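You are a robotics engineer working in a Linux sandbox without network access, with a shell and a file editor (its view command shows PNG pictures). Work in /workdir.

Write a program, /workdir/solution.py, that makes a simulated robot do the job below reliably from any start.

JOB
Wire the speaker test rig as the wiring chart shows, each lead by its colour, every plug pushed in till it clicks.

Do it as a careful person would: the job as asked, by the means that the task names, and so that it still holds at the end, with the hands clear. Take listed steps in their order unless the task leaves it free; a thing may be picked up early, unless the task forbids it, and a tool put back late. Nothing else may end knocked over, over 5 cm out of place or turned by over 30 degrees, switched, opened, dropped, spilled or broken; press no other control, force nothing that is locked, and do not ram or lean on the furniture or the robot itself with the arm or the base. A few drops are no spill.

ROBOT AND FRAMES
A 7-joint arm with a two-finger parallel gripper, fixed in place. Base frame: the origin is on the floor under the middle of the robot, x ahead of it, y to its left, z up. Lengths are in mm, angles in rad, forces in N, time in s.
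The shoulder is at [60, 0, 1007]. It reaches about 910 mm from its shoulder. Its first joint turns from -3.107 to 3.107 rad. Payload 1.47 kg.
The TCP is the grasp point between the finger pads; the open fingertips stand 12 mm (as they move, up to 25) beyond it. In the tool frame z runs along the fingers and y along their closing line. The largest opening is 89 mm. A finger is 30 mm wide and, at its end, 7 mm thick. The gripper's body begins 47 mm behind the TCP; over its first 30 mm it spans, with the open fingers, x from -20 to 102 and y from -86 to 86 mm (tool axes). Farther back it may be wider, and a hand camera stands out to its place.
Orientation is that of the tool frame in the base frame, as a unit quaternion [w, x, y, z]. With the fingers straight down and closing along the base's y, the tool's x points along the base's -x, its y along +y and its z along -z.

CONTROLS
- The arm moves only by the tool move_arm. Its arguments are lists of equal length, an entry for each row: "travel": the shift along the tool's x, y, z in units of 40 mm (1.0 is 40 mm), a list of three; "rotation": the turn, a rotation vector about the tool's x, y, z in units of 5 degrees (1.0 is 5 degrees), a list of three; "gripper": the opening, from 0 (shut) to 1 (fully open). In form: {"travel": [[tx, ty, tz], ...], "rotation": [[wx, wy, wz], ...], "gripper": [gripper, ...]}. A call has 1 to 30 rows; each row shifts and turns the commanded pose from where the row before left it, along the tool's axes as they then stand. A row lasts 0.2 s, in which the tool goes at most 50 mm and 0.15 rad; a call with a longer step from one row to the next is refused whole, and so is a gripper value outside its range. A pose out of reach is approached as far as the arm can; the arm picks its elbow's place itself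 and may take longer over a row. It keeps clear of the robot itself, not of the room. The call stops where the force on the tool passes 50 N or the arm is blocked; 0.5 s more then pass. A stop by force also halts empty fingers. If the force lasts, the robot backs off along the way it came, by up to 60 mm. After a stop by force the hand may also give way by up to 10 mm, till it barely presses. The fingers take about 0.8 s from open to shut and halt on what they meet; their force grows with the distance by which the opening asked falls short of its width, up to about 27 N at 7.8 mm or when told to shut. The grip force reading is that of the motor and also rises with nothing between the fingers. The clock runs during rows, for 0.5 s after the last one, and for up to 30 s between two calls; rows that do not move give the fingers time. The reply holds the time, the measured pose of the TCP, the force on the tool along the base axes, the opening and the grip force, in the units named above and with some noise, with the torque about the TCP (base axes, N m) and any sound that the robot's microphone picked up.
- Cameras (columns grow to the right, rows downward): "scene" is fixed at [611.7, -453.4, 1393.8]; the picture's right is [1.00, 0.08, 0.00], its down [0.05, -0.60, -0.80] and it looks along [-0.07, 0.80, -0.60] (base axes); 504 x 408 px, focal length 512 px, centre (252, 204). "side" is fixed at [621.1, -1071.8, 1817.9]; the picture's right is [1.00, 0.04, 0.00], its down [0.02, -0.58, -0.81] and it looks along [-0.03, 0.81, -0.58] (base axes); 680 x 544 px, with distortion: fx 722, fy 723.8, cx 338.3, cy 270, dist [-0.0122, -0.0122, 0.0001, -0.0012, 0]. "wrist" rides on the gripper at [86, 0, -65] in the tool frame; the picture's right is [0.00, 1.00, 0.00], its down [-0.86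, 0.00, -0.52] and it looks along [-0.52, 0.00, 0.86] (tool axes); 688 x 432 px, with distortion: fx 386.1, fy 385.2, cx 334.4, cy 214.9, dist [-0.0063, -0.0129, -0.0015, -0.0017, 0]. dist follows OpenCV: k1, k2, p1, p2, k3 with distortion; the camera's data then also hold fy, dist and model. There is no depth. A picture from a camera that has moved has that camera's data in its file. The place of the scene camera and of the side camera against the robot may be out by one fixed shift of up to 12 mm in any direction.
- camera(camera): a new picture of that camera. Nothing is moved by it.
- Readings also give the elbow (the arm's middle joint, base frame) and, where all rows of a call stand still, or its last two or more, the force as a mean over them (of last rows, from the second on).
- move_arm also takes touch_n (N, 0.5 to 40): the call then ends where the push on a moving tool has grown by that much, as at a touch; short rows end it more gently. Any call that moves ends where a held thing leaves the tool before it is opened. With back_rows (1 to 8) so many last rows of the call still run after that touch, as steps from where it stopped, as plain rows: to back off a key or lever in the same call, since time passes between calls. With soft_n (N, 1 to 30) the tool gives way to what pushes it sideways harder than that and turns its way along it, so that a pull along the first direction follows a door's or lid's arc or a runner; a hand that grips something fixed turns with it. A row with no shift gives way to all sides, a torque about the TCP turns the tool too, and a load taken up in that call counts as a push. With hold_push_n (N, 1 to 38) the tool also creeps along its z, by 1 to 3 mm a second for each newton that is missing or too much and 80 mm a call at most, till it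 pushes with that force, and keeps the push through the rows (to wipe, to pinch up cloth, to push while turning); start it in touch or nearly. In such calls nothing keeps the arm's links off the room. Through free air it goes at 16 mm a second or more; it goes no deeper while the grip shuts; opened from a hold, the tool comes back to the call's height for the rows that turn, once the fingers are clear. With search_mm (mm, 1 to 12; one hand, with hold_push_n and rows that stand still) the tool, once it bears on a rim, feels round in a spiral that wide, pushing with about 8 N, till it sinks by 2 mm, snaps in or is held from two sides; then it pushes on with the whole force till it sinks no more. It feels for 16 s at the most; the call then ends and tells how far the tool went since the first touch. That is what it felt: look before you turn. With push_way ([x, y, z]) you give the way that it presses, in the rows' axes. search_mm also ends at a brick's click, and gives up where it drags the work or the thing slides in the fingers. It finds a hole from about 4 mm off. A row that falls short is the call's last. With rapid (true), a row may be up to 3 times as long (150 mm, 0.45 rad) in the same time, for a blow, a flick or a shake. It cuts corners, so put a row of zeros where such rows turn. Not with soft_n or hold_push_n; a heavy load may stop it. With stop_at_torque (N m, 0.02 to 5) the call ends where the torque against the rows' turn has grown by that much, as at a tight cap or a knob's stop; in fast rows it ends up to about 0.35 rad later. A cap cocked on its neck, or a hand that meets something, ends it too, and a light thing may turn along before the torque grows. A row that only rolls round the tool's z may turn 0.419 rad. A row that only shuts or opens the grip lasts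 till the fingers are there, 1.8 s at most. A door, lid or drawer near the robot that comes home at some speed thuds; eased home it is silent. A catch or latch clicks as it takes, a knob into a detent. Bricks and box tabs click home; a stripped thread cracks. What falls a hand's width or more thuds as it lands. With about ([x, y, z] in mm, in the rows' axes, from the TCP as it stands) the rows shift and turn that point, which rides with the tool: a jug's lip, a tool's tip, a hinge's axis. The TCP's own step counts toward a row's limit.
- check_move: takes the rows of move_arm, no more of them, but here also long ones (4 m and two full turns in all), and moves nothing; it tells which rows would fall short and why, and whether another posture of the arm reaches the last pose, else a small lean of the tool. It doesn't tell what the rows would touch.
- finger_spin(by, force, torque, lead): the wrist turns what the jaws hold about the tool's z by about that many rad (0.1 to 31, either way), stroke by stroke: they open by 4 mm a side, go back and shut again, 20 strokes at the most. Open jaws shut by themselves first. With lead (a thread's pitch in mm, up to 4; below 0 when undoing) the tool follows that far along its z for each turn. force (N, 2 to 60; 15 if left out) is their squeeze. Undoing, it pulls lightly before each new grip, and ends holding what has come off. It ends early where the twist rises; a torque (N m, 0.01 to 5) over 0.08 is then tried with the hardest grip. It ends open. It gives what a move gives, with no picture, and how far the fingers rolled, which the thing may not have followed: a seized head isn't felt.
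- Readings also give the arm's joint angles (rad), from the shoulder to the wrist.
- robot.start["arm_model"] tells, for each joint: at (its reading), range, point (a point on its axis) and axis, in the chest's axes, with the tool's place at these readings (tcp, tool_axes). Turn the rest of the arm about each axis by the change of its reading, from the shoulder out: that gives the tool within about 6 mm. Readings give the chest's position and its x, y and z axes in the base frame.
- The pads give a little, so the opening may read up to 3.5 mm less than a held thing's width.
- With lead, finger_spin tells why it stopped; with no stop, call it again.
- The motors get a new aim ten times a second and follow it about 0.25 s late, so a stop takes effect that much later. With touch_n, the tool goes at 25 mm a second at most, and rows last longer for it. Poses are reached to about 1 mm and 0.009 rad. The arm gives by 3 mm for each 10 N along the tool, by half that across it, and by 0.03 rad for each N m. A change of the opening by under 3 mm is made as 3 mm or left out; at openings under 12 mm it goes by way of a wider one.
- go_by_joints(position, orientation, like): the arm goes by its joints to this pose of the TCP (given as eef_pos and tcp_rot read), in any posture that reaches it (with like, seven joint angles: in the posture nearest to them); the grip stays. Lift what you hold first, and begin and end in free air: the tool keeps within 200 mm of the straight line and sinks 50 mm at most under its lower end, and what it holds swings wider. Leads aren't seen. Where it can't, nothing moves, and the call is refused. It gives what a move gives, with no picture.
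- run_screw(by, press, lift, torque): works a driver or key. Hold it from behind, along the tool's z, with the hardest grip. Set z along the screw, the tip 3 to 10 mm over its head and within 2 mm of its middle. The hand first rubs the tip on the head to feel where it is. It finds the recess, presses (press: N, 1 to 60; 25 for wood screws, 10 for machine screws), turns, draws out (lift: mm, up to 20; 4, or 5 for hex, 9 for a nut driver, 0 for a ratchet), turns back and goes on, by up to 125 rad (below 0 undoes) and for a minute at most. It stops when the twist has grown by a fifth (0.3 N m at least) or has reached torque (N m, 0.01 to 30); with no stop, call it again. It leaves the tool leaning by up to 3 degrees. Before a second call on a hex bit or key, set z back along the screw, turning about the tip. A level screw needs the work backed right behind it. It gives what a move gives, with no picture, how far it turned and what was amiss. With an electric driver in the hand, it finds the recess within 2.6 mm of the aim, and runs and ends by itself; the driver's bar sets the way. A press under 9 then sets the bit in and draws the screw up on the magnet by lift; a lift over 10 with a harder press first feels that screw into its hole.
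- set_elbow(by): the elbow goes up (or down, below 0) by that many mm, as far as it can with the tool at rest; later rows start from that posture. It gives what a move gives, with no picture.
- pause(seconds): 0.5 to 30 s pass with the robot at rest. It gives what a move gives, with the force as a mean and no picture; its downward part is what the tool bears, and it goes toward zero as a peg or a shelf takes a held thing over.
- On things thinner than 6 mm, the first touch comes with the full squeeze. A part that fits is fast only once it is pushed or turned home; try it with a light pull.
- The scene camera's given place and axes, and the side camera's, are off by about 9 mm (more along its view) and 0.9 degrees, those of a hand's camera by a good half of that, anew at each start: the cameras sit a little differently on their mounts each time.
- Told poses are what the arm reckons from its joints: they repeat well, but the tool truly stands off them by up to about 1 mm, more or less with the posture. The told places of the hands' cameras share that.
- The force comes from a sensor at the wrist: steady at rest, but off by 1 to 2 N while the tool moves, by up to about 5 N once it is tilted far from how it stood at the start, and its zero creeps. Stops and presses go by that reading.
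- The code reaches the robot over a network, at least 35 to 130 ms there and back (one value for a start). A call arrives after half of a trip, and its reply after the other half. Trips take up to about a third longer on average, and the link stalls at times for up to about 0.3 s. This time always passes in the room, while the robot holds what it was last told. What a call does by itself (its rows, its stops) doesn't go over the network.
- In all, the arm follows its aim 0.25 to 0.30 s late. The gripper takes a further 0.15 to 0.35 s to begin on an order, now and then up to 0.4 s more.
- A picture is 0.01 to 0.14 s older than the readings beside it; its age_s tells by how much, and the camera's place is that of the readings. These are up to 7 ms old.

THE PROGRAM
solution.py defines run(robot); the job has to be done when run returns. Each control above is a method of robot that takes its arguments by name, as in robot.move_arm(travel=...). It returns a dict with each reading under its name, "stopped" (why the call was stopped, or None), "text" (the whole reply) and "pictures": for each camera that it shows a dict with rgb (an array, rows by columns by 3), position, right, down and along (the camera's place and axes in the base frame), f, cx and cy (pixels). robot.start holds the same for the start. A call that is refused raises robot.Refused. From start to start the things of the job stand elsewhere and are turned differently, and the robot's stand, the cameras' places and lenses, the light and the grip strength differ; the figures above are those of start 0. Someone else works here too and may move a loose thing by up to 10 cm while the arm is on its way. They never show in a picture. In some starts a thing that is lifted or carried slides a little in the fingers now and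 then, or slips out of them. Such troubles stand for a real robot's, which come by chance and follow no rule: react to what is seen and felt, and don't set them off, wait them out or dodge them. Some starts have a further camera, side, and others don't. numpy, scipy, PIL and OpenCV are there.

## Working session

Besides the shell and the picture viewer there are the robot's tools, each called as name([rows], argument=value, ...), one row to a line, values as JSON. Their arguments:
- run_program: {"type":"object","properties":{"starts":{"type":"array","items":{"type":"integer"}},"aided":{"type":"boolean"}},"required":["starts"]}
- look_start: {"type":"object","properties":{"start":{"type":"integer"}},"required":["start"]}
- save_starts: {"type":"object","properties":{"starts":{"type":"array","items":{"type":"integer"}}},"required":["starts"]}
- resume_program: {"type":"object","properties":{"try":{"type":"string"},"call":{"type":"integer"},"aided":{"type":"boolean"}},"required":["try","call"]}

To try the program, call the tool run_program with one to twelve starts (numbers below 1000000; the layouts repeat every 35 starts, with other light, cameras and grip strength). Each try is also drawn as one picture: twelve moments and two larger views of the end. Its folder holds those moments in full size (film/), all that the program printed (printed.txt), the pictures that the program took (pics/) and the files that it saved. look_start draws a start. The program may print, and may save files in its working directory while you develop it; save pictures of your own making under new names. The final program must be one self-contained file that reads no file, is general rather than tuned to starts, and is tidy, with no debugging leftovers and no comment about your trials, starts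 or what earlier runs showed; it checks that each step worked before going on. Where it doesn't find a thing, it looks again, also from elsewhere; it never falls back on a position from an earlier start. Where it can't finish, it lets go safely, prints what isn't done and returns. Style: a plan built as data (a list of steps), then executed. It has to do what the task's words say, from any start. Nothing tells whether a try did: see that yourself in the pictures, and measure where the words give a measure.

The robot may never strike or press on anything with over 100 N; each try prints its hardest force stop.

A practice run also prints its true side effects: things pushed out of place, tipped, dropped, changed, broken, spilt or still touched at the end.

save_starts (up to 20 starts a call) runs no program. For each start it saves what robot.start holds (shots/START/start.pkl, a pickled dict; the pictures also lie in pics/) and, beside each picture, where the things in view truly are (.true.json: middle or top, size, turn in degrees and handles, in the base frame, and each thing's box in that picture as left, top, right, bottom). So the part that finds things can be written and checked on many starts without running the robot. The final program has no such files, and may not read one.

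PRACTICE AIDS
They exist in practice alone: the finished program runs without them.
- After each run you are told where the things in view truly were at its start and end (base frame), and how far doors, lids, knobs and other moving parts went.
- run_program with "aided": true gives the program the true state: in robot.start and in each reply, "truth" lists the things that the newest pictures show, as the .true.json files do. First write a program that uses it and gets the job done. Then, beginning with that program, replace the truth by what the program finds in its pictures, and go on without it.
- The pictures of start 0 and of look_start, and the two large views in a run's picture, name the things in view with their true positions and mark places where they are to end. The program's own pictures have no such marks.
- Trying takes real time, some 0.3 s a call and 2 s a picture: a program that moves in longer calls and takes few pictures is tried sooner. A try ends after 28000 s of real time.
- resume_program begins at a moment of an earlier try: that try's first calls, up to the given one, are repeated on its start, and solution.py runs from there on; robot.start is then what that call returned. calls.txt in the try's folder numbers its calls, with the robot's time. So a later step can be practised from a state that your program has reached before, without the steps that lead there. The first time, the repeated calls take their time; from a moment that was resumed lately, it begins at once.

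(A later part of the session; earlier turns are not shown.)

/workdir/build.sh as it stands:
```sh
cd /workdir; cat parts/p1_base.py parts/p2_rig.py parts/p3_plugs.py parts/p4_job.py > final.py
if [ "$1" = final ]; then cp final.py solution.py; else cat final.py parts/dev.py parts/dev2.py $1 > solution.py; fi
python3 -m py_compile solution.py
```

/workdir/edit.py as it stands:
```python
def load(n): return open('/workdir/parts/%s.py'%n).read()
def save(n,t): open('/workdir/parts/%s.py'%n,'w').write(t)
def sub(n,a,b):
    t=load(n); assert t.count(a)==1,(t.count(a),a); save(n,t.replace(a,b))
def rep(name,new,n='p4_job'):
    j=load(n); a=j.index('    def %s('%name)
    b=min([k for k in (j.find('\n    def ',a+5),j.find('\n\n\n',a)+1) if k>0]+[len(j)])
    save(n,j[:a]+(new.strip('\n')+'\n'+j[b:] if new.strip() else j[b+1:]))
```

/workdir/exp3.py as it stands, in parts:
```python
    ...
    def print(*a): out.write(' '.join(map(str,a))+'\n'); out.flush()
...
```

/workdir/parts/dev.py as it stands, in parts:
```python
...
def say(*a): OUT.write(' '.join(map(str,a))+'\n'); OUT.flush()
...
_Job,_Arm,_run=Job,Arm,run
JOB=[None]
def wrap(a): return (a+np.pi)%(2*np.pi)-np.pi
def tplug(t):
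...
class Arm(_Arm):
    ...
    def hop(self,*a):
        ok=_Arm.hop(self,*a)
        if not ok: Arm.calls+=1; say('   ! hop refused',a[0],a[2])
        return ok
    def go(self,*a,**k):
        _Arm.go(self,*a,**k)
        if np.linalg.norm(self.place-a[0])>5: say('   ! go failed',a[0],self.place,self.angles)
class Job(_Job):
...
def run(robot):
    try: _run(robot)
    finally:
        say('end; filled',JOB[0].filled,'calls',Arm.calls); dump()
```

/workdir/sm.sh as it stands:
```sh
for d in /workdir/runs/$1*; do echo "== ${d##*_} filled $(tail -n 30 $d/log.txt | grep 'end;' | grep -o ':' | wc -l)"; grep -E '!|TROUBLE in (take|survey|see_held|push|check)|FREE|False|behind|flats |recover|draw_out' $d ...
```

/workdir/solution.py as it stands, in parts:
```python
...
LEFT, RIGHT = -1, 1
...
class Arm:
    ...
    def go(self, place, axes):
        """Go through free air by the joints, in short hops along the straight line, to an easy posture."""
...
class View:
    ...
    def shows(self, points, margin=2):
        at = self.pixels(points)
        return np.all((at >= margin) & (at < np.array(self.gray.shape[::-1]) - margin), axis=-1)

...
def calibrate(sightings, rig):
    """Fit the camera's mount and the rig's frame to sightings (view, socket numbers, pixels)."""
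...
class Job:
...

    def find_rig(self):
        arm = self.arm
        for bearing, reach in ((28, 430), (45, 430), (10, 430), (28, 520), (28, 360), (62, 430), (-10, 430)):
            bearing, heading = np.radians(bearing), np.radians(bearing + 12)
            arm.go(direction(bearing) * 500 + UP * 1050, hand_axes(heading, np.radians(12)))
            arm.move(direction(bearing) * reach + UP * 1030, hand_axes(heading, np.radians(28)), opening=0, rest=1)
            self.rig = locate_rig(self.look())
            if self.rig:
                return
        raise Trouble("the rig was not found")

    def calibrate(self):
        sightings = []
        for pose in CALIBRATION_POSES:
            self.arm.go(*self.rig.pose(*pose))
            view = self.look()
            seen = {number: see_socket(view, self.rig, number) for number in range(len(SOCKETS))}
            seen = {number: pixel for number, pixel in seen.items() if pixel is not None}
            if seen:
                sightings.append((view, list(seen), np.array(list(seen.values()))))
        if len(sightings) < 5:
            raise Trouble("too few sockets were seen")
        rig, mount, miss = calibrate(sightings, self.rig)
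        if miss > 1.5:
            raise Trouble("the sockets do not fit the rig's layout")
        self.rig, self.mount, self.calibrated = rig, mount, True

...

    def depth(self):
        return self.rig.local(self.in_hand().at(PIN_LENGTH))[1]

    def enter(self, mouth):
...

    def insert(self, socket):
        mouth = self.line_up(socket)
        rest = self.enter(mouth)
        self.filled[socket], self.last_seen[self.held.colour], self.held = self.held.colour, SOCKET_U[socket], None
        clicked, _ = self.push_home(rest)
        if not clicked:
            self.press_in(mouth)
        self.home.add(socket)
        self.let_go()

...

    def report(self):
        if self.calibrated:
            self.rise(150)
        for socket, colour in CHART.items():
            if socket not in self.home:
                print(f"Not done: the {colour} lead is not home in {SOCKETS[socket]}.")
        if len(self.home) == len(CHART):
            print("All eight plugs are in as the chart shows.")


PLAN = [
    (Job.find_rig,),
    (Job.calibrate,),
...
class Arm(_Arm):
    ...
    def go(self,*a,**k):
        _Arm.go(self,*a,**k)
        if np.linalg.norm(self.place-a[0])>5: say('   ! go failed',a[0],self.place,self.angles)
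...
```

```bash
cd /workdir && cat > e.py <<'EOF'
from edit import *
sub('p4_job','''PLAN = [
''','''# LEFT or RIGHT is the plug by which a lead is lifted; the number is the u over which it is lowered.
PLAN = [
''')
sub('p4_job','''    def find_rig(self):
''','''    def find_rig(self):
        """Look round the table till the row of sockets shows."""
''')
sub('p4_job','''    def calibrate(self):
''','''    def calibrate(self):
        """Look at the sockets from several sides, to measure the rig's frame and the camera's mount."""
''')
sub('p4_job','''    def insert(self, socket):
''','''    def insert(self, socket):
        """Put the held plug into a socket, push it till it clicks and let go."""
''')
sub('p4_job','''    def report(self):
''','''    def report(self):
        """Take the hand clear and tell what is done."""
''')
sub('p4_job','''    def depth(self):
''','''    def depth(self):
        """How far the held plug's tip is past the fronts of the boxes."""
''')
EOF
python3 e.py && sh build.sh final && cp -r parts parts_v5 && sed -n '/^class Job/,$p' solution.py | sed -n '330,520p'; wc solution.py; grep -nE 'open\(|pickle|truth|start[0-9]|trial' solution.py
```

```text
                options.append((strain + 3 * abs(skew) + 0.4 * (side != self.arm.side), side, skew))
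                if strain < 0.4:
                    break
            if min(options)[0] < 0.6:
                break
        return min(options)

    def pinch(self, point, axis):
        """Close the fingers on a piece of a lead that runs this way, at whatever angle they get to it.

        Gives the heading along the piece that the fingers now lie along, or None where they caught nothing.
        """
        arm = self.arm
        for way in (axis, -axis):
            piece = Plug(point + 20 * way, way)
            cost, side, skew = self.plan_grasp(piece, [], 56)
            if cost < np.inf:
                self.rise(110)
                self.take_side(side)
                arm.go(*self.grasp_pose(piece.turned(skew), 85))
                arm.move(*self.grasp_pose(piece.turned(skew), 40), opening=GRASP_OPENING + 35 * abs(skew))
                if self.feel(piece.turned(skew), 0.0) < 15:
                    arm.move(opening=0, rest=1)
                    if 2 < arm.reply["opening"] < 17:
                        return piece.heading
                self.let_go()
                break
        return None

    def draw_out(self, plug):
        """Pinch an awkward plug, or else its cable, and draw it to where it can be gripped."""
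        arm, rig = self.arm, self.rig
        spine = np.r_[plug.at(np.arange(-5.0, CONE[0][0], -CABLE_STEP)), plug.cable]
        for number in range(3, len(spine) - 2, 4):
            u, v, _ = rig.local(spine[number])
            if v > -75 and any(abs(u - SOCKET_U[socket]) < 45 for socket in self.filled):
                continue
            along = self.pinch(rig.at(u, v, PLUG_RADIUS), unit((spine[number - 2] - spine[number + 2]) * [1, 1, 0]))
            if along is not None:
                u = np.clip(rig.local(spine[min(number + 10, len(spine) - 1)])[0], -290, 190)
                headings = sorted(range(-80, 81, 20), key=lambda to: -np.cos(np.radians(to) + plug.heading - along))
                poses = [rig.pose(u, -120 - 2.5 * number, 42, heading, 22) for heading in headings]
                arm.shift(UP * 7)
                arm.move(*self.easiest(poses, 1.0), step=8, touch_n=8)
                arm.shift(-UP * 12, step=3, touch_n=3)
                self.let_go()
                break

    def move_lead(self, plug, hold, middle):
        """Lift a lead by this plug and lay it down anew."""
        u = middle + 48 * hold
        self.take(plug, self.rig.pose(u, -100, 30, 0, 22))
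        self.carry(u, hold)
        self.lay_down()
        self.last_seen[plug.colour] = middle

    def clear_away(self, colour, hold, middle):
        """Move a lead that lies too far to the right, or under another one on the side by which it is to be lifted."""
        side = 0
        for _ in range(3 - self.setbacks):
            plugs = self.survey(colour)
            tips = self.rig.local([plug.at(PIN_LENGTH) for plug in plugs.values()])[:, 0]
            cable = self.rig.local(np.concatenate([plug.cable for plug in plugs.values()]))[:, 0]
            if tips.mean() < middle + 45 and max(*tips, *cable) < middle + 105 and plugs[hold].burden == FREE:
                break
            side = -side or (-hold if plugs[hold].burden == PINNED else hold)
            self.move_lead(plugs[side], side, middle)

    def plug_first(self, colour, socket, hold, land):
        """Put a lead's first plug in. A lead that lies awkwardly is first laid down anew by its other plug."""
        if socket in self.filled or self.setbacks > 2:
            return self.plug_in(colour, socket)
        try:
            self.take(self.survey(colour)[hold], self.rig.pose(SOCKET_U[socket], -30, 56, 0, 22))
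            self.carry(land, hold)
            self.check_landing(land, hold)
        except Awkward as awkward:
            if self.held:
                self.carry(land - 62 * hold, hold)
                self.lay_down()
                self.last_seen[colour] = land - 110 * hold
            self.move_lead(self.survey(colour)[-hold], -hold, land - 110 * hold)
            raise Trouble(awkward) from None
        self.insert(socket)

    def plug_in(self, colour, socket):
        """Take a loose plug of this colour straight to its socket."""
        if socket in self.filled:
            return self.inspect(colour, socket)
        plug = self.survey(colour)[RIGHT if self.setbacks % 2 else LEFT]
        self.take(plug, self.rig.pose(SOCKET_U[socket], -30, 56, 0, 22))
        self.insert(socket)

    def inspect(self, colour, socket):
        """See that a plug is home in its socket, and put that right where it isn't."""
        for aside, heading in ((0, 0), (-45, -15), (45, 15)):
            self.rise(110)
            self.arm.go(*self.easiest([self.rig.pose(SOCKET_U[socket] + aside, -75, 190, heading + more, 0)
                                       for more in (0, 15, -15, 30)]))
            scene = self.scene()
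            out = scene.sticks_out(socket, colour)
            if out is not None:
                break
            if socket not in self.filled or see_socket(scene.view, self.rig, socket, 4.0) is not None:
                self.filled.pop(socket, None)
                self.home.discard(socket)
                return self.plug_in(colour, socket)
        else:
            raise Trouble(f"the plug in {SOCKETS[socket]} can't be seen")
        self.filled[socket] = colour
        if out > 5 or socket not in self.home:
            self.home.discard(socket)
            self.arm.go(*self.rig.pose(SOCKET_U[socket], -65 - max(out, 0), 100, 0, 22))
            self.press_in(self.rig.sockets[socket])
            self.home.add(socket)
            self.let_go()

    def free_hand(self):
        """Put down what the fingers still hold, open them and draw back."""
        if self.held and self.arm.reply["opening"] > 2:
            self.lay_down()
        elif self.calibrated:
            self.let_go()

    def attempt(self, step, details):
        """Carry out one step of the plan, anew where it goes wrong. Tells whether it worked."""
        trouble = None
        for setbacks in range(ATTEMPTS):
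            self.setbacks = setbacks
            try:
                if isinstance(trouble, Awkward):
                    self.draw_out(trouble.plug)
                step(self, *details)
                return True
            except (Trouble, self.robot.Refused) as error:
                trouble = error
                print(f"{step.__name__}: {trouble}")
                self.free_hand()
        return False

    def report(self):
        """Take the hand clear and tell what is done."""
        if self.calibrated:
            self.rise(150)
        for socket, colour in CHART.items():
            if socket not in self.home:
                print(f"Not done: the {colour} lead is not home in {SOCKETS[socket]}.")
        if len(self.home) == len(CHART):
            print("All eight plugs are in as the chart shows.")


# LEFT or RIGHT is the plug by which a lead is lifted; the number is the u over which it is lowered.
PLAN = [
    (Job.find_rig,),
    (Job.calibrate,),
    (Job.clear_away, "white", RIGHT, -295),
    (Job.clear_away, "red", LEFT, -30),
    (Job.plug_first, "blue", HIGH, LEFT, -30),
    (Job.plug_in, "blue", TREBLE),
    (Job.plug_first, "red", LOW, LEFT, 70),
    (Job.plug_in, "red", BASS),
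    (Job.plug_first, "yellow", CROSSOVER_IN, RIGHT, -10),
    (Job.plug_in, "yellow", AMPLIFIER_OUT),
    (Job.plug_first, "white", AMPLIFIER_IN, RIGHT, -110),
    (Job.plug_in, "white", GENERATOR),
    *((Job.inspect, colour, socket) for socket, colour in CHART.items()),
]


def run(robot):
    job = Job(robot)
    for step, *details in PLAN:
        if not job.attempt(step, details) and not job.calibrated:
            break
    job.report()
 1138  6754 57149 solution.py
```

run_program(starts=[2100,2103,2106,2109,2112,2115,2118,2121,2124,2127,2130,2133])

```text
start 2100: the program ran to its end; ended at 603 s after 398 calls; force stops 0; side effects: none; picture: runs/028_start2100/film.png
truly, at the start (base frame, mm): white lead middle [621.0, 112.0, 743.0]; white plug middle [663.0, 197.0, 747.0], turned -43.0 degrees; white plug middle [703.0, 161.0, 747.0], turned -43.0 degrees; yellow lead middle [462.0, 245.0, 743.0]; yellow plug middle [495.0, 334.0, 747.0], turned -37.0 degrees; yellow plug middle [538.0, 301.0, 747.0], turned -37.0 degrees; blue lead middle [708.0, 15.0, 743.0]; blue plug middle [721.0, 109.0, 747.0], turned -25.0 degrees; blue plug middle [771.0, 86.0, 747.0], turned -25.0 degrees; red lead middle [514.0, 177.0, 743.0]; red plug middle [569.0, 255.0, 747.0], turned -52.0 degrees; red plug middle [602.0, 212.0, 747.0], turned -52.0 degrees
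truly, at the end (base frame, mm): white lead middle [476.0, 349.0, 757.0]; white plug middle [512.0, 437.0, 774.0], turned -45.0 degrees; white plug middle [562.0, 386.0, 774.0], turned -45.0 degrees; yellow lead middle [550.0, 272.0, 758.0]; yellow plug middle [591.0, 356.0, 774.0], turned -45.0 degrees; yellow plug middle [632.0, 315.0, 774.0], turned -45.0 degrees; blue lead middle [637.0, 188.0, 756.0]; blue plug middle [661.0, 286.0, 774.0], turned -45.0 degrees; blue plug middle [735.0, 212.0, 774.0], turned -45.0 degrees; red lead middle [686.0, 146.0, 761.0]; red plug middle [691.0, 258.0, 774.0], turned -45.0 degrees; red plug middle [800.0, 147.0, 774.0], turned -45.0 degrees; wiring chart middle [874.0, 508.0, 873.0], turned -48.0 degrees
All eight plugs are in as the chart shows.

start 2103: the program ran to its end; ended at 627 s after 441 calls; force stops 0; side effects: none; picture: runs/028_start2103/film.png
truly, at the start (base frame, mm): white lead middle [530.0, -5.0, 743.0]; white plug middle [577.0, 77.0, 747.0], turned -47.0 degrees; white plug middle [614.0, 38.0, 747.0], turned -47.0 degrees; yellow lead middle [378.0, 213.0, 743.0]; yellow plug middle [460.0, 261.0, 747.0], turned -76.0 degrees; yellow plug middle [473.0, 209.0, 747.0], turned -76.0 degrees; blue lead middle [634.0, -45.0, 743.0]; blue plug middle [702.0, 20.0, 747.0], turned -63.0 degrees; blue plug middle [727.0, -28.0, 747.0], turned -63.0 degrees; red lead middle [522.0, 103.0, 743.0]; red plug middle [566.0, 188.0, 747.0], turned -44.0 degrees; red plug middle [605.0, 150.0, 747.0], turned -44.0 degrees
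truly, at the end (base frame, mm): white lead middle [442.0, 243.0, 757.0]; white plug middle [477.0, 330.0, 774.0], turned -45.0 degrees; white plug middle [527.0, 280.0, 774.0], turned -45.0 degrees; yellow lead middle [515.0, 167.0, 758.0]; yellow plug middle [557.0, 251.0, 774.0], turned -45.0 degrees; yellow plug middle [597.0, 210.0, 774.0], turned -45.0 degrees; blue lead middle [602.0, 83.0, 756.0]; blue plug middle [627.0, 181.0, 774.0], turned -45.0 degrees; blue plug middle [700.0, 107.0, 774.0], turned -45.0 degrees; red lead middle [651.0, 40.0, 761.0]; red plug middle [655.0, 151.0, 774.0], turned -45.0 degrees; red plug middle [765.0, 41.0, 774.0], turned -45.0 degrees; wiring chart middle [780.0, 347.0, 873.0], turned -42.0 degrees
All eight plugs are in as the chart shows.

start 2106: the program ran to its end; ended at 603 s after 400 calls; force stops 0; side effects: none; picture: runs/028_start2106/film.png
truly, at the start (base frame, mm): white lead middle [563.0, 38.0, 743.0]; white plug middle [620.0, 114.0, 747.0], turned -53.0 degrees; white plug middle [652.0, 71.0, 747.0], turned -53.0 degrees; yellow lead middle [488.0, 167.0, 743.0]; yellow plug middle [499.0, 262.0, 747.0], turned -23.0 degrees; yellow plug middle [548.0, 240.0, 747.0], turned -23.0 degrees; blue lead middle [619.0, -29.0, 743.0]; blue plug middle [704.0, 13.0, 747.0], turned -80.0 degrees; blue plug middle [714.0, -40.0, 747.0], turned -80.0 degrees; red lead middle [536.0, 125.0, 745.0]; red plug middle [581.0, 206.0, 747.0], turned -45.0 degrees; red plug middle [622.0, 170.0, 747.0], turned -47.0 degrees; duster middle [477.0, 561.0, 759.0], its own corners [[571.0, 599.0, 741.0], [511.0, 499.0, 741.0], [402.0, 573.0, 748.0], [482.0, 636.0, 751.0]], 18% lying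 open
truly, at the end (base frame, mm): white lead middle [476.0, 277.0, 757.0]; white plug middle [512.0, 366.0, 774.0], turned -45.0 degrees; white plug middle [561.0, 315.0, 774.0], turned -45.0 degrees; yellow lead middle [551.0, 203.0, 757.0]; yellow plug middle [592.0, 286.0, 774.0], turned -45.0 degrees; yellow plug middle [633.0, 245.0, 774.0], turned -45.0 degrees; blue lead middle [638.0, 119.0, 757.0]; blue plug middle [662.0, 216.0, 774.0], turned -45.0 degrees; blue plug middle [736.0, 142.0, 774.0], turned -45.0 degrees; red lead middle [686.0, 75.0, 761.0]; red plug middle [690.0, 187.0, 774.0], turned -45.0 degrees; red plug middle [800.0, 77.0, 774.0], turned -45.0 degrees; wiring chart middle [854.0, 387.0, 873.0], turned -33.0 degrees
All eight plugs are in as the chart shows.

start 2109: the program ran to its end; ended at 610 s after 420 calls; force stops 0; side effects: none; picture: runs/028_start2109/film.png
truly, at the start (base frame, mm): white lead middle [563.0, -27.0, 743.0]; white plug middle [619.0, 51.0, 747.0], turned -51.0 degrees; white plug middle [650.0, 8.0, 747.0], turned -52.0 degrees; yellow lead middle [458.0, 96.0, 743.0]; yellow plug middle [488.0, 187.0, 747.0], turned -35.0 degrees; yellow plug middle [532.0, 156.0, 747.0], turned -35.0 degrees; blue lead middle [664.0, -146.0, 743.0]; blue plug middle [703.0, -60.0, 747.0], turned -41.0 degrees; blue plug middle [744.0, -96.0, 747.0], turned -41.0 degrees; red lead middle [502.0, 26.0, 743.0]; red plug middle [549.0, 109.0, 747.0], turned -45.0 degrees; red plug middle [586.0, 70.0, 747.0], turned -47.0 degrees; duster middle [442.0, 455.0, 759.0], its own corners [[535.0, 493.0, 741.0], [476.0, 393.0, 741.0], [366.0, 467.0, 748.0], [447.0, 530.0, 751.0]], 18% lying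 open
truly, at the end (base frame, mm): white lead middle [442.0, 171.0, 756.0]; white plug middle [477.0, 260.0, 774.0], turned -45.0 degrees; white plug middle [526.0, 209.0, 774.0], turned -45.0 degrees; yellow lead middle [516.0, 96.0, 757.0]; yellow plug middle [557.0, 180.0, 774.0], turned -45.0 degrees; yellow plug middle [598.0, 139.0, 774.0], turned -45.0 degrees; blue lead middle [602.0, 12.0, 756.0]; blue plug middle [626.0, 109.0, 774.0], turned -45.0 degrees; blue plug middle [700.0, 36.0, 774.0], turned -45.0 degrees; red lead middle [651.0, -31.0, 761.0]; red plug middle [656.0, 81.0, 774.0], turned -45.0 degrees; red plug middle [765.0, -29.0, 774.0], turned -45.0 degrees
All eight plugs are in as the chart shows.

start 2112: the program ran to its end; ended at 594 s after 391 calls; force stops 0; side effects: none; picture: runs/028_start2112/film.png
truly, at the start (base frame, mm): white lead middle [544.0, 123.0, 743.0]; white plug middle [591.0, 206.0, 747.0], turned -46.0 degrees; white plug middle [629.0, 167.0, 747.0], turned -46.0 degrees; yellow lead middle [395.0, 285.0, 743.0]; yellow plug middle [449.0, 363.0, 747.0], turned -51.0 degrees; yellow plug middle [483.0, 321.0, 747.0], turned -51.0 degrees; blue lead middle [645.0, 45.0, 743.0]; blue plug middle [686.0, 130.0, 747.0], turned -42.0 degrees; blue plug middle [726.0, 93.0, 747.0], turned -42.0 degrees; red lead middle [492.0, 246.0, 743.0]; red plug middle [539.0, 329.0, 747.0], turned -46.0 degrees; red plug middle [576.0, 290.0, 747.0], turned -46.0 degrees; duster middle [442.0, 667.0, 759.0], its own corners [[535.0, 705.0, 741.0], [476.0, 605.0, 741.0], [366.0, 679.0, 748.0], [447.0, 743.0, 751.0]], 18% lying open
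truly, at the end (base frame, mm): white lead middle [441.0, 383.0, 757.0]; white plug middle [477.0, 471.0, 774.0], turned -45.0 degrees; white plug middle [527.0, 421.0, 774.0], turned -45.0 degrees; yellow lead middle [515.0, 309.0, 758.0]; yellow plug middle [557.0, 392.0, 774.0], turned -45.0 degrees; yellow plug middle [598.0, 351.0, 774.0], turned -45.0 degrees; blue lead middle [602.0, 224.0, 756.0]; blue plug middle [626.0, 322.0, 774.0], turned -45.0 degrees; blue plug middle [700.0, 248.0, 774.0], turned -45.0 degrees; red lead middle [650.0, 181.0, 761.0]; red plug middle [655.0, 292.0, 774.0], turned -45.0 degrees; red plug middle [765.0, 183.0, 774.0], turned -45.0 degrees
All eight plugs are in as the chart shows.

start 2115: the program ran to its end; ended at 641 s after 424 calls; force stops 0; side effects: none; picture: runs/028_start2115/film.png
truly, at the start (base frame, mm): white lead middle [437.0, 109.0, 743.0]; white plug middle [488.0, 189.0, 747.0], turned -49.0 degrees; white plug middle [523.0, 148.0, 747.0], turned -49.0 degrees; yellow lead middle [342.0, 270.0, 743.0]; yellow plug middle [360.0, 362.0, 747.0], turned -28.0 degrees; yellow plug middle [408.0, 339.0, 747.0], turned -27.0 degrees; blue lead middle [470.0, 23.0, 743.0]; blue plug middle [533.0, 93.0, 747.0], turned -58.0 degrees; blue plug middle [561.0, 48.0, 747.0], turned -58.0 degrees; red lead middle [396.0, 210.0, 743.0]; red plug middle [452.0, 287.0, 747.0], turned -51.0 degrees; red plug middle [473.0, 254.0, 747.0], turned -44.0 degrees; wiring chart middle [656.0, 488.0, 873.0], turned -50.0 degrees; duster middle [336.0, 631.0, 759.0], its own corners [[429.0, 670.0, 741.0], [370.0, 570.0, 741.0], [260.0, 644.0, 748.0], [341.0, 707.0, 751.0]], 18% lying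 open
truly, at the end (base frame, mm): white lead middle [334.0, 348.0, 757.0]; white plug middle [370.0, 436.0, 774.0], turned -45.0 degrees; white plug middle [420.0, 385.0, 774.0], turned -45.0 degrees; yellow lead middle [409.0, 274.0, 758.0]; yellow plug middle [451.0, 357.0, 774.0], turned -45.0 degrees; yellow plug middle [491.0, 316.0, 774.0], turned -45.0 degrees; blue lead middle [496.0, 190.0, 756.0]; blue plug middle [520.0, 286.0, 774.0], turned -45.0 degrees; blue plug middle [594.0, 213.0, 774.0], turned -45.0 degrees; red lead middle [544.0, 145.0, 761.0]; red plug middle [548.0, 257.0, 774.0], turned -45.0 degrees; red plug middle [659.0, 148.0, 774.0], turned -45.0 degrees; wiring chart middle [656.0, 488.0, 873.0], turned -50.0 degrees
All eight plugs are in as the chart shows.

start 2118: the program ran to its end; ended at 666 s after 436 calls; force stops 0; side effects: none; picture: runs/028_start2118/film.png
truly, at the start (base frame, mm): white lead middle [485.0, 80.0, 743.0]; white plug middle [523.0, 167.0, 747.0], turned -40.0 degrees; white plug middle [564.0, 132.0, 747.0], turned -40.0 degrees; yellow lead middle [356.0, 274.0, 743.0]; yellow plug middle [399.0, 359.0, 747.0], turned -44.0 degrees; yellow plug middle [438.0, 322.0, 747.0], turned -44.0 degrees; blue lead middle [590.0, 12.0, 743.0]; blue plug middle [618.0, 103.0, 747.0], turned -34.0 degrees; blue plug middle [663.0, 73.0, 747.0], turned -34.0 degrees; red lead middle [431.0, 143.0, 743.0]; red plug middle [456.0, 234.0, 747.0], turned -32.0 degrees; red plug middle [502.0, 206.0, 747.0], turned -32.0 degrees
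truly, at the end (base frame, mm): white lead middle [370.0, 313.0, 757.0]; white plug middle [405.0, 400.0, 774.0], turned -45.0 degrees; white plug middle [456.0, 351.0, 774.0], turned -45.0 degrees; yellow lead middle [446.0, 237.0, 757.0]; yellow plug middle [486.0, 321.0, 774.0], turned -45.0 degrees; yellow plug middle [527.0, 281.0, 774.0], turned -45.0 degrees; blue lead middle [532.0, 153.0, 756.0]; blue plug middle [555.0, 251.0, 774.0], turned -45.0 degrees; blue plug middle [629.0, 177.0, 774.0], turned -45.0 degrees; red lead middle [580.0, 110.0, 761.0]; red plug middle [584.0, 222.0, 774.0], turned -45.0 degrees; red plug middle [694.0, 112.0, 774.0], turned -45.0 degrees
All eight plugs are in as the chart shows.

start 2121: the program ran to its end; ended at 662 s after 415 calls; force stops 0; side effects: none; picture: runs/028_start2121/film.png
truly, at the start (base frame, mm): white lead middle [628.0, -48.0, 743.0]; white plug middle [640.0, 47.0, 747.0], turned -24.0 degrees; white plug middle [688.0, 24.0, 747.0], turned -22.0 degrees; yellow lead middle [422.0, 176.0, 743.0]; yellow plug middle [468.0, 259.0, 747.0], turned -45.0 degrees; yellow plug middle [506.0, 221.0, 747.0], turned -45.0 degrees; blue lead middle [670.0, -97.0, 745.0]; blue plug middle [733.0, -27.0, 747.0], turned -58.0 degrees; blue plug middle [762.0, -73.0, 747.0], turned -58.0 degrees; red lead middle [500.0, 47.0, 743.0]; red plug middle [540.0, 134.0, 747.0], turned -41.0 degrees; red plug middle [580.0, 98.0, 747.0], turned -41.0 degrees
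truly, at the end (base frame, mm): white lead middle [478.0, 205.0, 757.0]; white plug middle [511.0, 294.0, 774.0], turned -46.0 degrees; white plug middle [562.0, 244.0, 774.0], turned -45.0 degrees; yellow lead middle [551.0, 132.0, 758.0]; yellow plug middle [592.0, 215.0, 774.0], turned -45.0 degrees; yellow plug middle [633.0, 175.0, 774.0], turned -45.0 degrees; blue lead middle [637.0, 48.0, 756.0]; blue plug middle [662.0, 145.0, 774.0], turned -45.0 degrees; blue plug middle [735.0, 71.0, 774.0], turned -45.0 degrees; red lead middle [687.0, 4.0, 761.0]; red plug middle [691.0, 116.0, 774.0], turned -45.0 degrees; red plug middle [801.0, 7.0, 774.0], turned -45.0 degrees; wiring chart middle [812.0, 345.0, 873.0], turned -56.0 degrees
All eight plugs are in as the chart shows.

start 2124: the program ran to its end; ended at 619 s after 409 calls; force stops 1, the hardest at 50 N; side effects: none; picture: runs/028_start2124/film.png
truly, at the start (base frame, mm): white lead middle [543.0, 88.0, 743.0]; white plug middle [590.0, 171.0, 747.0], turned -46.0 degrees; white plug middle [628.0, 132.0, 747.0], turned -46.0 degrees; yellow lead middle [401.0, 182.0, 743.0]; yellow plug middle [423.0, 274.0, 747.0], turned -30.0 degrees; yellow plug middle [470.0, 248.0, 747.0], turned -30.0 degrees; blue lead middle [602.0, -18.0, 743.0]; blue plug middle [663.0, 54.0, 747.0], turned -57.0 degrees; blue plug middle [693.0, 9.0, 747.0], turned -57.0 degrees; red lead middle [508.0, 187.0, 743.0]; red plug middle [556.0, 269.0, 747.0], turned -47.0 degrees; red plug middle [593.0, 229.0, 747.0], turned -47.0 degrees; duster middle [442.0, 596.0, 759.0], its own corners [[535.0, 634.0, 741.0], [476.0, 534.0, 741.0], [366.0, 609.0, 748.0], [447.0, 672.0, 751.0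]], 18% lying open
truly, at the end (base frame, mm): white lead middle [441.0, 313.0, 757.0]; white plug middle [477.0, 401.0, 774.0], turned -45.0 degrees; white plug middle [526.0, 350.0, 774.0], turned -45.0 degrees; yellow lead middle [515.0, 237.0, 757.0]; yellow plug middle [556.0, 321.0, 774.0], turned -45.0 degrees; yellow plug middle [597.0, 280.0, 774.0], turned -45.0 degrees; blue lead middle [602.0, 154.0, 756.0]; blue plug middle [626.0, 251.0, 774.0], turned -45.0 degrees; blue plug middle [700.0, 178.0, 774.0], turned -45.0 degrees; red lead middle [651.0, 110.0, 760.0]; red plug middle [655.0, 222.0, 774.0], turned -45.0 degrees; red plug middle [765.0, 113.0, 774.0], turned -45.0 degrees
All eight plugs are in as the chart shows.

start 2127: the program ran to its end; ended at 1033 s after 657 calls; force stops 0; side effects: none; picture: runs/028_start2127/film.png
truly, at the start (base frame, mm): white lead middle [519.0, -73.0, 743.0]; white plug middle [570.0, 7.0, 747.0], turned -49.0 degrees; white plug middle [605.0, -33.0, 747.0], turned -49.0 degrees; yellow lead middle [428.0, 116.0, 745.0]; yellow plug middle [453.0, 209.0, 747.0], turned -29.0 degrees; yellow plug middle [499.0, 178.0, 747.0], turned -32.0 degrees; blue lead middle [612.0, -83.0, 743.0]; blue plug middle [693.0, -27.0, 747.0], turned -80.0 degrees; blue plug middle [703.0, -81.0, 747.0], turned -80.0 degrees; red lead middle [469.0, 57.0, 744.0]; red plug middle [527.0, 127.0, 747.0], turned -60.0 degrees; red plug middle [565.0, 83.0, 747.0], turned -59.0 degrees
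truly, at the end (base frame, mm): white lead middle [450.0, 219.0, 758.0]; white plug middle [527.0, 209.0, 774.0], turned -45.0 degrees; white plug middle [476.0, 259.0, 774.0], turned -45.0 degrees; yellow lead middle [506.0, 104.0, 769.0]; yellow plug middle [556.0, 179.0, 774.0], turned -45.0 degrees; yellow plug middle [597.0, 139.0, 774.0], turned -45.0 degrees; blue lead middle [609.0, 6.0, 757.0]; blue plug middle [626.0, 110.0, 774.0], turned -45.0 degrees; blue plug middle [700.0, 36.0, 774.0], turned -45.0 degrees; red lead middle [651.0, -31.0, 760.0]; red plug middle [655.0, 81.0, 774.0], turned -45.0 degrees; red plug middle [765.0, -29.0, 774.0], turned -45.0 degrees; wiring chart middle [878.0, 333.0, 873.0], turned -37.0 degrees
plug_first: the yellow plug is out of reach
plug_first: the arm did not get to its place
plug_first: the white lead has not unfolded
plug_first: the white lead has not unfolded
All eight plugs are in as the chart shows.

start 2130: the program ran to its end; ended at 571 s after 397 calls; force stops 0; side effects: none; picture: runs/028_start2130/film.png
truly, at the start (base frame, mm): white lead middle [518.0, 88.0, 743.0]; white plug middle [551.0, 177.0, 747.0], turned -37.0 degrees; white plug middle [594.0, 145.0, 747.0], turned -37.0 degrees; yellow lead middle [370.0, 283.0, 743.0]; yellow plug middle [418.0, 365.0, 747.0], turned -47.0 degrees; yellow plug middle [455.0, 326.0, 747.0], turned -47.0 degrees; blue lead middle [572.0, 20.0, 743.0]; blue plug middle [633.0, 93.0, 747.0], turned -56.0 degrees; blue plug middle [663.0, 48.0, 747.0], turned -56.0 degrees; red lead middle [444.0, 213.0, 743.0]; red plug middle [514.0, 278.0, 747.0], turned -63.0 degrees; red plug middle [538.0, 230.0, 747.0], turned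 -63.0 degrees
truly, at the end (base frame, mm): white lead middle [406.0, 348.0, 757.0]; white plug middle [442.0, 437.0, 774.0], turned -45.0 degrees; white plug middle [491.0, 386.0, 774.0], turned -45.0 degrees; yellow lead middle [481.0, 273.0, 757.0]; yellow plug middle [521.0, 356.0, 774.0], turned -45.0 degrees; yellow plug middle [562.0, 316.0, 774.0], turned -45.0 degrees; blue lead middle [567.0, 189.0, 756.0]; blue plug middle [591.0, 287.0, 774.0], turned -45.0 degrees; blue plug middle [664.0, 212.0, 774.0], turned -45.0 degrees; red lead middle [616.0, 146.0, 761.0]; red plug middle [620.0, 258.0, 774.0], turned -45.0 degrees; red plug middle [730.0, 148.0, 774.0], turned -45.0 degrees; wiring chart middle [741.0, 504.0, 873.0], turned -50.0 degrees
All eight plugs are in as the chart shows.

start 2133: the program ran to its end; ended at 625 s after 420 calls; force stops 0; side effects: none; picture: runs/028_start2133/film.png
truly, at the start (base frame, mm): white lead middle [618.0, 96.0, 743.0]; white plug middle [649.0, 186.0, 747.0], turned -35.0 degrees; white plug middle [693.0, 155.0, 747.0], turned -35.0 degrees; yellow lead middle [413.0, 317.0, 743.0]; yellow plug middle [496.0, 364.0, 747.0], turned -77.0 degrees; yellow plug middle [508.0, 311.0, 747.0], turned -77.0 degrees; blue lead middle [642.0, 8.0, 743.0]; blue plug middle [688.0, 90.0, 747.0], turned -46.0 degrees; blue plug middle [726.0, 52.0, 747.0], turned -46.0 degrees; red lead middle [501.0, 171.0, 743.0]; red plug middle [558.0, 247.0, 747.0], turned -54.0 degrees; red plug middle [590.0, 203.0, 747.0], turned -54.0 degrees
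truly, at the end (base frame, mm): white lead middle [476.0, 348.0, 757.0]; white plug middle [512.0, 436.0, 774.0], turned -45.0 degrees; white plug middle [562.0, 386.0, 774.0], turned -45.0 degrees; yellow lead middle [550.0, 272.0, 759.0]; yellow plug middle [591.0, 356.0, 774.0], turned -45.0 degrees; yellow plug middle [633.0, 316.0, 774.0], turned -45.0 degrees; blue lead middle [637.0, 189.0, 756.0]; blue plug middle [661.0, 286.0, 774.0], turned -45.0 degrees; blue plug middle [735.0, 212.0, 774.0], turned -45.0 degrees; red lead middle [686.0, 146.0, 761.0]; red plug middle [691.0, 258.0, 774.0], turned -45.0 degrees; red plug middle [799.0, 147.0, 774.0], turned -46.0 degrees; wiring chart middle [858.0, 490.0, 873.0], turned -61.0 degrees
All eight plugs are in as the chart shows.
```

```bash
cd /workdir && ls runs/028_start2124 runs/028_start2124/pics | head -14; head -c 900 runs/028_start2124/calls.txt; echo; grep -n -iE 'limit|stopped' runs/028_start2124/calls.txt | grep -v 'as much' | cut -c1-300 | head; grep -n -iE 'refus|short|reach|thud|block' runs/028_start2127/calls.txt | cut -c1-260 | head
```

```text
runs/028_start2124:
calls.txt
film
film.png
pics
printed.txt
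solution.py

runs/028_start2124/pics:
000_scene.json
000_scene.png
000_side.json
000_side.png
000_wrist.json
1 1.6 s go_by_joints
2 3.2 s go_by_joints
3 4.8 s go_by_joints
4 6.4 s go_by_joints
5 7.9 s go_by_joints
6 9.5 s go_by_joints
7 11.1 s go_by_joints
8 12.8 s go_by_joints
9 14.5 s move_arm
10 14.5 s camera
11 16.4 s go_by_joints
12 17.7 s go_by_joints
13 17.8 s camera
14 19.3 s go_by_joints
15 20.8 s go_by_joints
16 23.3 s go_by_joints
17 23.4 s camera
18 25.0 s go_by_joints
19 26.5 s go_by_joints
20 26.6 s camera
21 28.1 s go_by_joints
22 29.5 s go_by_joints
23 29.6 s camera
24 31.0 s go_by_joints
25 32.3 s go_by_joints
26 32.4 s camera
27 33.8 s go_by_joints
28 33.9 s camera
29 35.5 s go_by_joints
30 35.6 s camera
31 37.1 s go_by_joints
32 37.1 s camera
33 38.6 s go_by_joints
34 40.0 s go_by_joints
35 40.1 s camera
36 41.7 s go_by_joints
37 43.1 s go_by_joints
38 43.1 s camera
39 45.0 s go_by_joints
40 46.4 s go_by_joints
41 46.5 s camera
42 49.0 s move_arm
43 50.3 s go_by_joints
44 51.
```

View /workdir/runs/028_start2127/film.png

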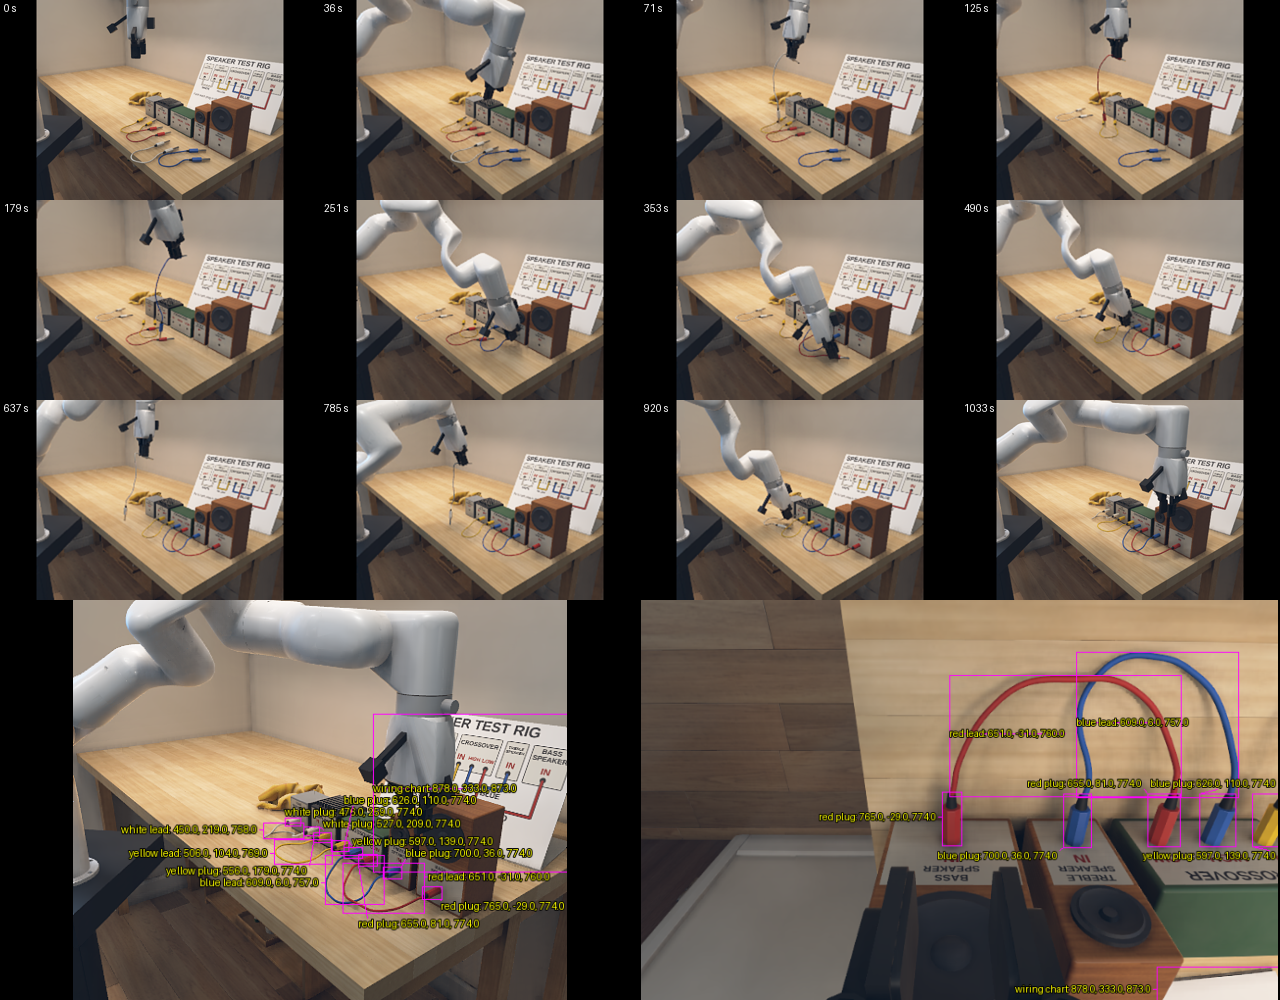

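```bash
cd /workdir && python3 - <<'EOF'
t=open('parts/dev.py').read().replace("""        _Arm.go(self,*a,**k)
        if np.linalg.norm(self.place-a[0])>5: say('   ! go failed',a[0],self.place,self.angles)""","""        try: _Arm.go(self,*a,**k)
        finally:
            if np.linalg.norm(self.place-a[0])>5: say('   ! go failed',a[0],self.place,self.angles,self.side,[f.name for f in traceback.extract_stack()[-4:-1]])""").replace("""        ok=_Arm.hop(self,*a)
        if not ok: Arm.calls+=1; say('   ! hop refused',a[0],a[2])""","""        ok=_Arm.hop(self,*a)
        if not ok: Arm.calls+=1; say('   ! hop refused',a[0],a[2],'from',self.angles,WHY[0][:200])""").replace("JOB=[None]\n","JOB=[None]; WHY=['']\n",1).replace("""def run(robot):
""","""def run(robot):
    g=robot.go_by_joints
    def gj(**k):
        try: return g(**k)
        except robot.Refused as e: WHY[0]=str(e); raise
    try: robot.go_by_joints=gj
    except Exception: pass
""")
open('parts/dev.py','w').write(t)
EOF
sh build.sh
```

```text
(no output)
```

run_program(starts=[2124,2127])

```text
start 2124: the program ran to its end; ended at 628 s after 416 calls; force stops 0; side effects: none; picture: runs/029_start2124/film.png
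truly, at the start (base frame, mm): white lead middle [543.0, 88.0, 743.0]; white plug middle [590.0, 171.0, 747.0], turned -46.0 degrees; white plug middle [628.0, 132.0, 747.0], turned -46.0 degrees; yellow lead middle [401.0, 182.0, 743.0]; yellow plug middle [423.0, 274.0, 747.0], turned -30.0 degrees; yellow plug middle [470.0, 248.0, 747.0], turned -30.0 degrees; blue lead middle [602.0, -18.0, 743.0]; blue plug middle [663.0, 54.0, 747.0], turned -57.0 degrees; blue plug middle [693.0, 9.0, 747.0], turned -57.0 degrees; red lead middle [508.0, 187.0, 743.0]; red plug middle [556.0, 269.0, 747.0], turned -47.0 degrees; red plug middle [593.0, 229.0, 747.0], turned -47.0 degrees; duster middle [442.0, 596.0, 759.0], its own corners [[535.0, 634.0, 741.0], [476.0, 534.0, 741.0], [366.0, 609.0, 748.0], [447.0, 672.0, 751.0]], 18% lying open
truly, at the end (base frame, mm): white lead middle [440.0, 313.0, 757.0]; white plug middle [477.0, 401.0, 774.0], turned -45.0 degrees; white plug middle [526.0, 350.0, 774.0], turned -45.0 degrees; yellow lead middle [515.0, 237.0, 757.0]; yellow plug middle [556.0, 321.0, 774.0], turned -45.0 degrees; yellow plug middle [597.0, 280.0, 774.0], turned -45.0 degrees; blue lead middle [602.0, 154.0, 756.0]; blue plug middle [626.0, 252.0, 774.0], turned -45.0 degrees; blue plug middle [700.0, 177.0, 774.0], turned -45.0 degrees; red lead middle [651.0, 111.0, 761.0]; red plug middle [656.0, 223.0, 774.0], turned -45.0 degrees; red plug middle [765.0, 113.0, 774.0], turned -45.0 degrees
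All eight plugs are in as the chart shows.

start 2127: the program ran to its end; ended at 724 s after 477 calls; force stops 1, the hardest at 59 N; side effects: none; picture: runs/029_start2127/film.png
truly, at the start (base frame, mm): white lead middle [519.0, -73.0, 743.0]; white plug middle [570.0, 7.0, 747.0], turned -49.0 degrees; white plug middle [605.0, -33.0, 747.0], turned -49.0 degrees; yellow lead middle [428.0, 116.0, 745.0]; yellow plug middle [453.0, 209.0, 747.0], turned -29.0 degrees; yellow plug middle [499.0, 178.0, 747.0], turned -32.0 degrees; blue lead middle [612.0, -83.0, 743.0]; blue plug middle [693.0, -27.0, 747.0], turned -80.0 degrees; blue plug middle [703.0, -81.0, 747.0], turned -80.0 degrees; red lead middle [469.0, 57.0, 744.0]; red plug middle [527.0, 127.0, 747.0], turned -60.0 degrees; red plug middle [565.0, 83.0, 747.0], turned -59.0 degrees
truly, at the end (base frame, mm): white lead middle [444.0, 169.0, 758.0]; white plug middle [477.0, 260.0, 774.0], turned -44.0 degrees; white plug middle [526.0, 209.0, 774.0], turned -45.0 degrees; yellow lead middle [520.0, 94.0, 756.0]; yellow plug middle [557.0, 180.0, 774.0], turned -45.0 degrees; yellow plug middle [597.0, 139.0, 774.0], turned -45.0 degrees; blue lead middle [609.0, 7.0, 757.0]; blue plug middle [626.0, 110.0, 774.0], turned -45.0 degrees; blue plug middle [700.0, 36.0, 774.0], turned -45.0 degrees; red lead middle [651.0, -30.0, 760.0]; red plug middle [654.0, 80.0, 774.0], turned -45.0 degrees; red plug middle [765.0, -29.0, 774.0], turned -45.0 degrees; wiring chart middle [878.0, 333.0, 873.0], turned -37.0 degrees
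plug_first: the yellow plug is out of reach
inspect: the arm was stopped on its way: the force on the tool passed its limit at 59 N (the readings are from after the stop); the commanded pose is now the measured one
All eight plugs are in as the chart shows.
```

```bash
cd /workdir && sh sm.sh 029 330 24; sh build.sh final
```

```text
== start2124 filled 8
  found (-62,-38,7 h-2 p0)0.99 n28 (-7,-40,7 h-3 p0)0.96 n28 FREE2 | true
== start2127 filled 8
  found (33,-112,7 h-4 p0)1.00 n18 (87,-116,7 h-3 p0)1.00 n17 FREE2 | true
  found (-80,-58,7 h-15 p0)1.00 n28 FREE1 (-23,-62,7 h-15 p0)1.00 n28 | true
  found (-79,-64,7 h-6 p0)1.00 n28 (22,-84,7 h-30 p0)0.78 n28 FREE2 | true
  TROUBLE in take the yellow plug is out of reach
   ! go call 466 [ 65.1  -9.8 146. ] the force on the tool passed its limit at 59 N (the readings  
   ! go failed [713.8 -78.5 929.5] [667.3  60.5 885.5] [ 0.1  0.8 -0.1  1.1  0.2  1.5  0.6] -1 ['run', 'attempt', 'inspect']
```

```bash
cd /workdir && cmp solution.py final.py && echo "solution is final build"; cat > t23.py <<'EOF'
import pickle,sys,glob,numpy as np
np.set_printoptions(suppress=True,precision=2,linewidth=200)
for l in pickle.load(open(glob.glob('runs/%s*'%sys.argv[1])[0]+'/log.pkl','rb')):
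    if l['tag']=='move' and int(sys.argv[2])<=l['call']<=int(sys.argv[3]): print(l['call'],l['who'],l['at'].round(),l['angles'],l['force'].round())
EOF
python3 t23.py 029_start2127 440 478; sed -n 455,470p runs/029_start2127/calls.txt
```

```text
solution is final build
440 push_home [-211.  -34.   54.] [-0.9   0.71  1.21  2.46 -1.71  0.35 -2.2 ] [  1. -11.   2.]
441 push_home [-211.  -31.   54.] [-0.88  0.72  1.21  2.45 -1.7   0.36 -2.21] [  1. -10.   1.]
442 push_home [-211.  -28.   54.] [-0.87  0.72  1.2   2.44 -1.69  0.36 -2.21] [  1. -11.   0.]
443 push_home [-211.  -25.   54.] [-0.86  0.73  1.2   2.43 -1.69  0.36 -2.21] [  1. -12.   0.]
444 push_home [-211.  -25.   54.] [-0.86  0.73  1.2   2.43 -1.69  0.36 -2.22] [  0. -11.   0.]
445 let_go [-211.  -25.   54.] [-0.86  0.72  1.2   2.43 -1.69  0.36 -2.22] [ 0.  0. -0.]
446 let_go [-211.  -31.   55.] [-0.89  0.71  1.21  2.45 -1.72  0.34 -2.19] [ 1.  0. -0.]
447 let_go [-212.  -36.   54.] [-0.9   0.7   1.21  2.46 -1.7   0.35 -2.2 ] [ 1.  0. -0.]
448 let_go [-211.  -35.   53.] [-0.89  0.7   1.21  2.46 -1.7   0.34 -2.21] [ 1.  1. -0.]
449 let_go [-211.  -36.   83.] [-1.    0.63  1.33  2.5  -1.5   0.33 -2.36] [0. 0. 0.]
450 rise [-211.  -45.  110.] [-1.17  0.62  1.51  2.55 -1.35  0.36 -2.48] [ 0.  0. -0.]
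451 go [-211.  -59.  150.] [-1.14  0.82  1.78  2.42 -1.11  0.98 -2.57] [0. 0. 0.]
452 go [-211.  -75.  190.] [-0.98  1.    1.85  2.2  -0.96  1.44 -2.67] [ 0.  0. -0.]
454 go [-140.  -75.  190.] [-0.94  1.35  1.91  2.08 -1.21  1.75 -2.71] [ 0.  1. -0.]
456 go [-98. -75. 190.] [-1.07  0.99  1.74  2.05 -0.98  1.45 -2.68] [-0.  0.  0.]
458 go [-41. -75. 190.] [-1.01  1.26  1.81  1.91 -1.2   1.69 -2.71] [-0.  0. -0.]
460 go [  1. -75. 190.] [-0.96  1.43  1.89  1.8  -1.35  1.84 -2.77] [0. 0. 0.]
462 go [ 40. -75. 190.] [-0.88  1.59  2.02  1.69 -1.53  2.01 -2.85] [0. 0. 0.]
464 go [105. -75. 191.] [-0.86  1.48  1.92  1.47 -1.5   1.93 -3.02] [0. 0. 0.]
466 go [ 65. -10. 146.] [ 0.11  0.8  -0.09  1.08  0.15  1.51  0.61] [-3.  1. -0.]
467 let_go [ 65. -10. 146.] [ 0.11  0.8  -0.09  1.08  0.15  1.51  0.62] [-4. -0.  0.]
468 let_go [ 67. -22. 146.] [ 0.1   0.77 -0.09  1.14  0.15  1.49  0.6 ] [-0.  0. -0.]
469 let_go [ 65. -19. 147.] [ 0.11  0.76 -0.09  1.14  0.15  1.49  0.6 ] [-0.  0. -0.]
470 let_go [ 64. -19. 176.] [ 0.1   0.75 -0.09  1.08  0.14  1.56  0.61] [ 0.  0. -1.]
471 go [ 81. -29. 177.] [-0.08  0.77  0.24  1.06 -0.15  1.57  0.  ] [-0.  0. -0.]
472 go [ 97. -39. 178.] [-0.24  0.8   0.54  1.09 -0.43  1.57 -0.61] [-0.  0.  0.]
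473 go [113. -47. 179.] [-0.42  0.86  0.85  1.14 -0.71  1.59 -1.23] [ 0.  1. -0.]
474 go [130. -57. 180.] [-0.64  1.01  1.26  1.23 -1.06  1.65 -1.81] [-0.  0.  0.]
475 go [146. -67. 182.] [-0.81  1.12  1.48  1.36 -1.25  1.63 -2.43] [ 0.  0. -0.]
476 go [196. -74. 190.] [ 0.42  0.97 -1.07  1.08  0.82  1.49  1.89] [0. 0. 0.]
455 693.8 s camera
456 695.4 s go_by_joints
457 695.5 s camera
458 697.0 s go_by_joints
459 697.0 s camera
460 698.3 s go_by_joints
461 698.4 s camera
462 699.6 s go_by_joints
463 699.7 s camera
464 700.9 s go_by_joints
465 701.0 s camera
466 705.8 s go_by_joints
467 707.3 s move_arm
468 708.7 s move_arm
469 709.9 s move_arm
470 710.9 s move_arm
```

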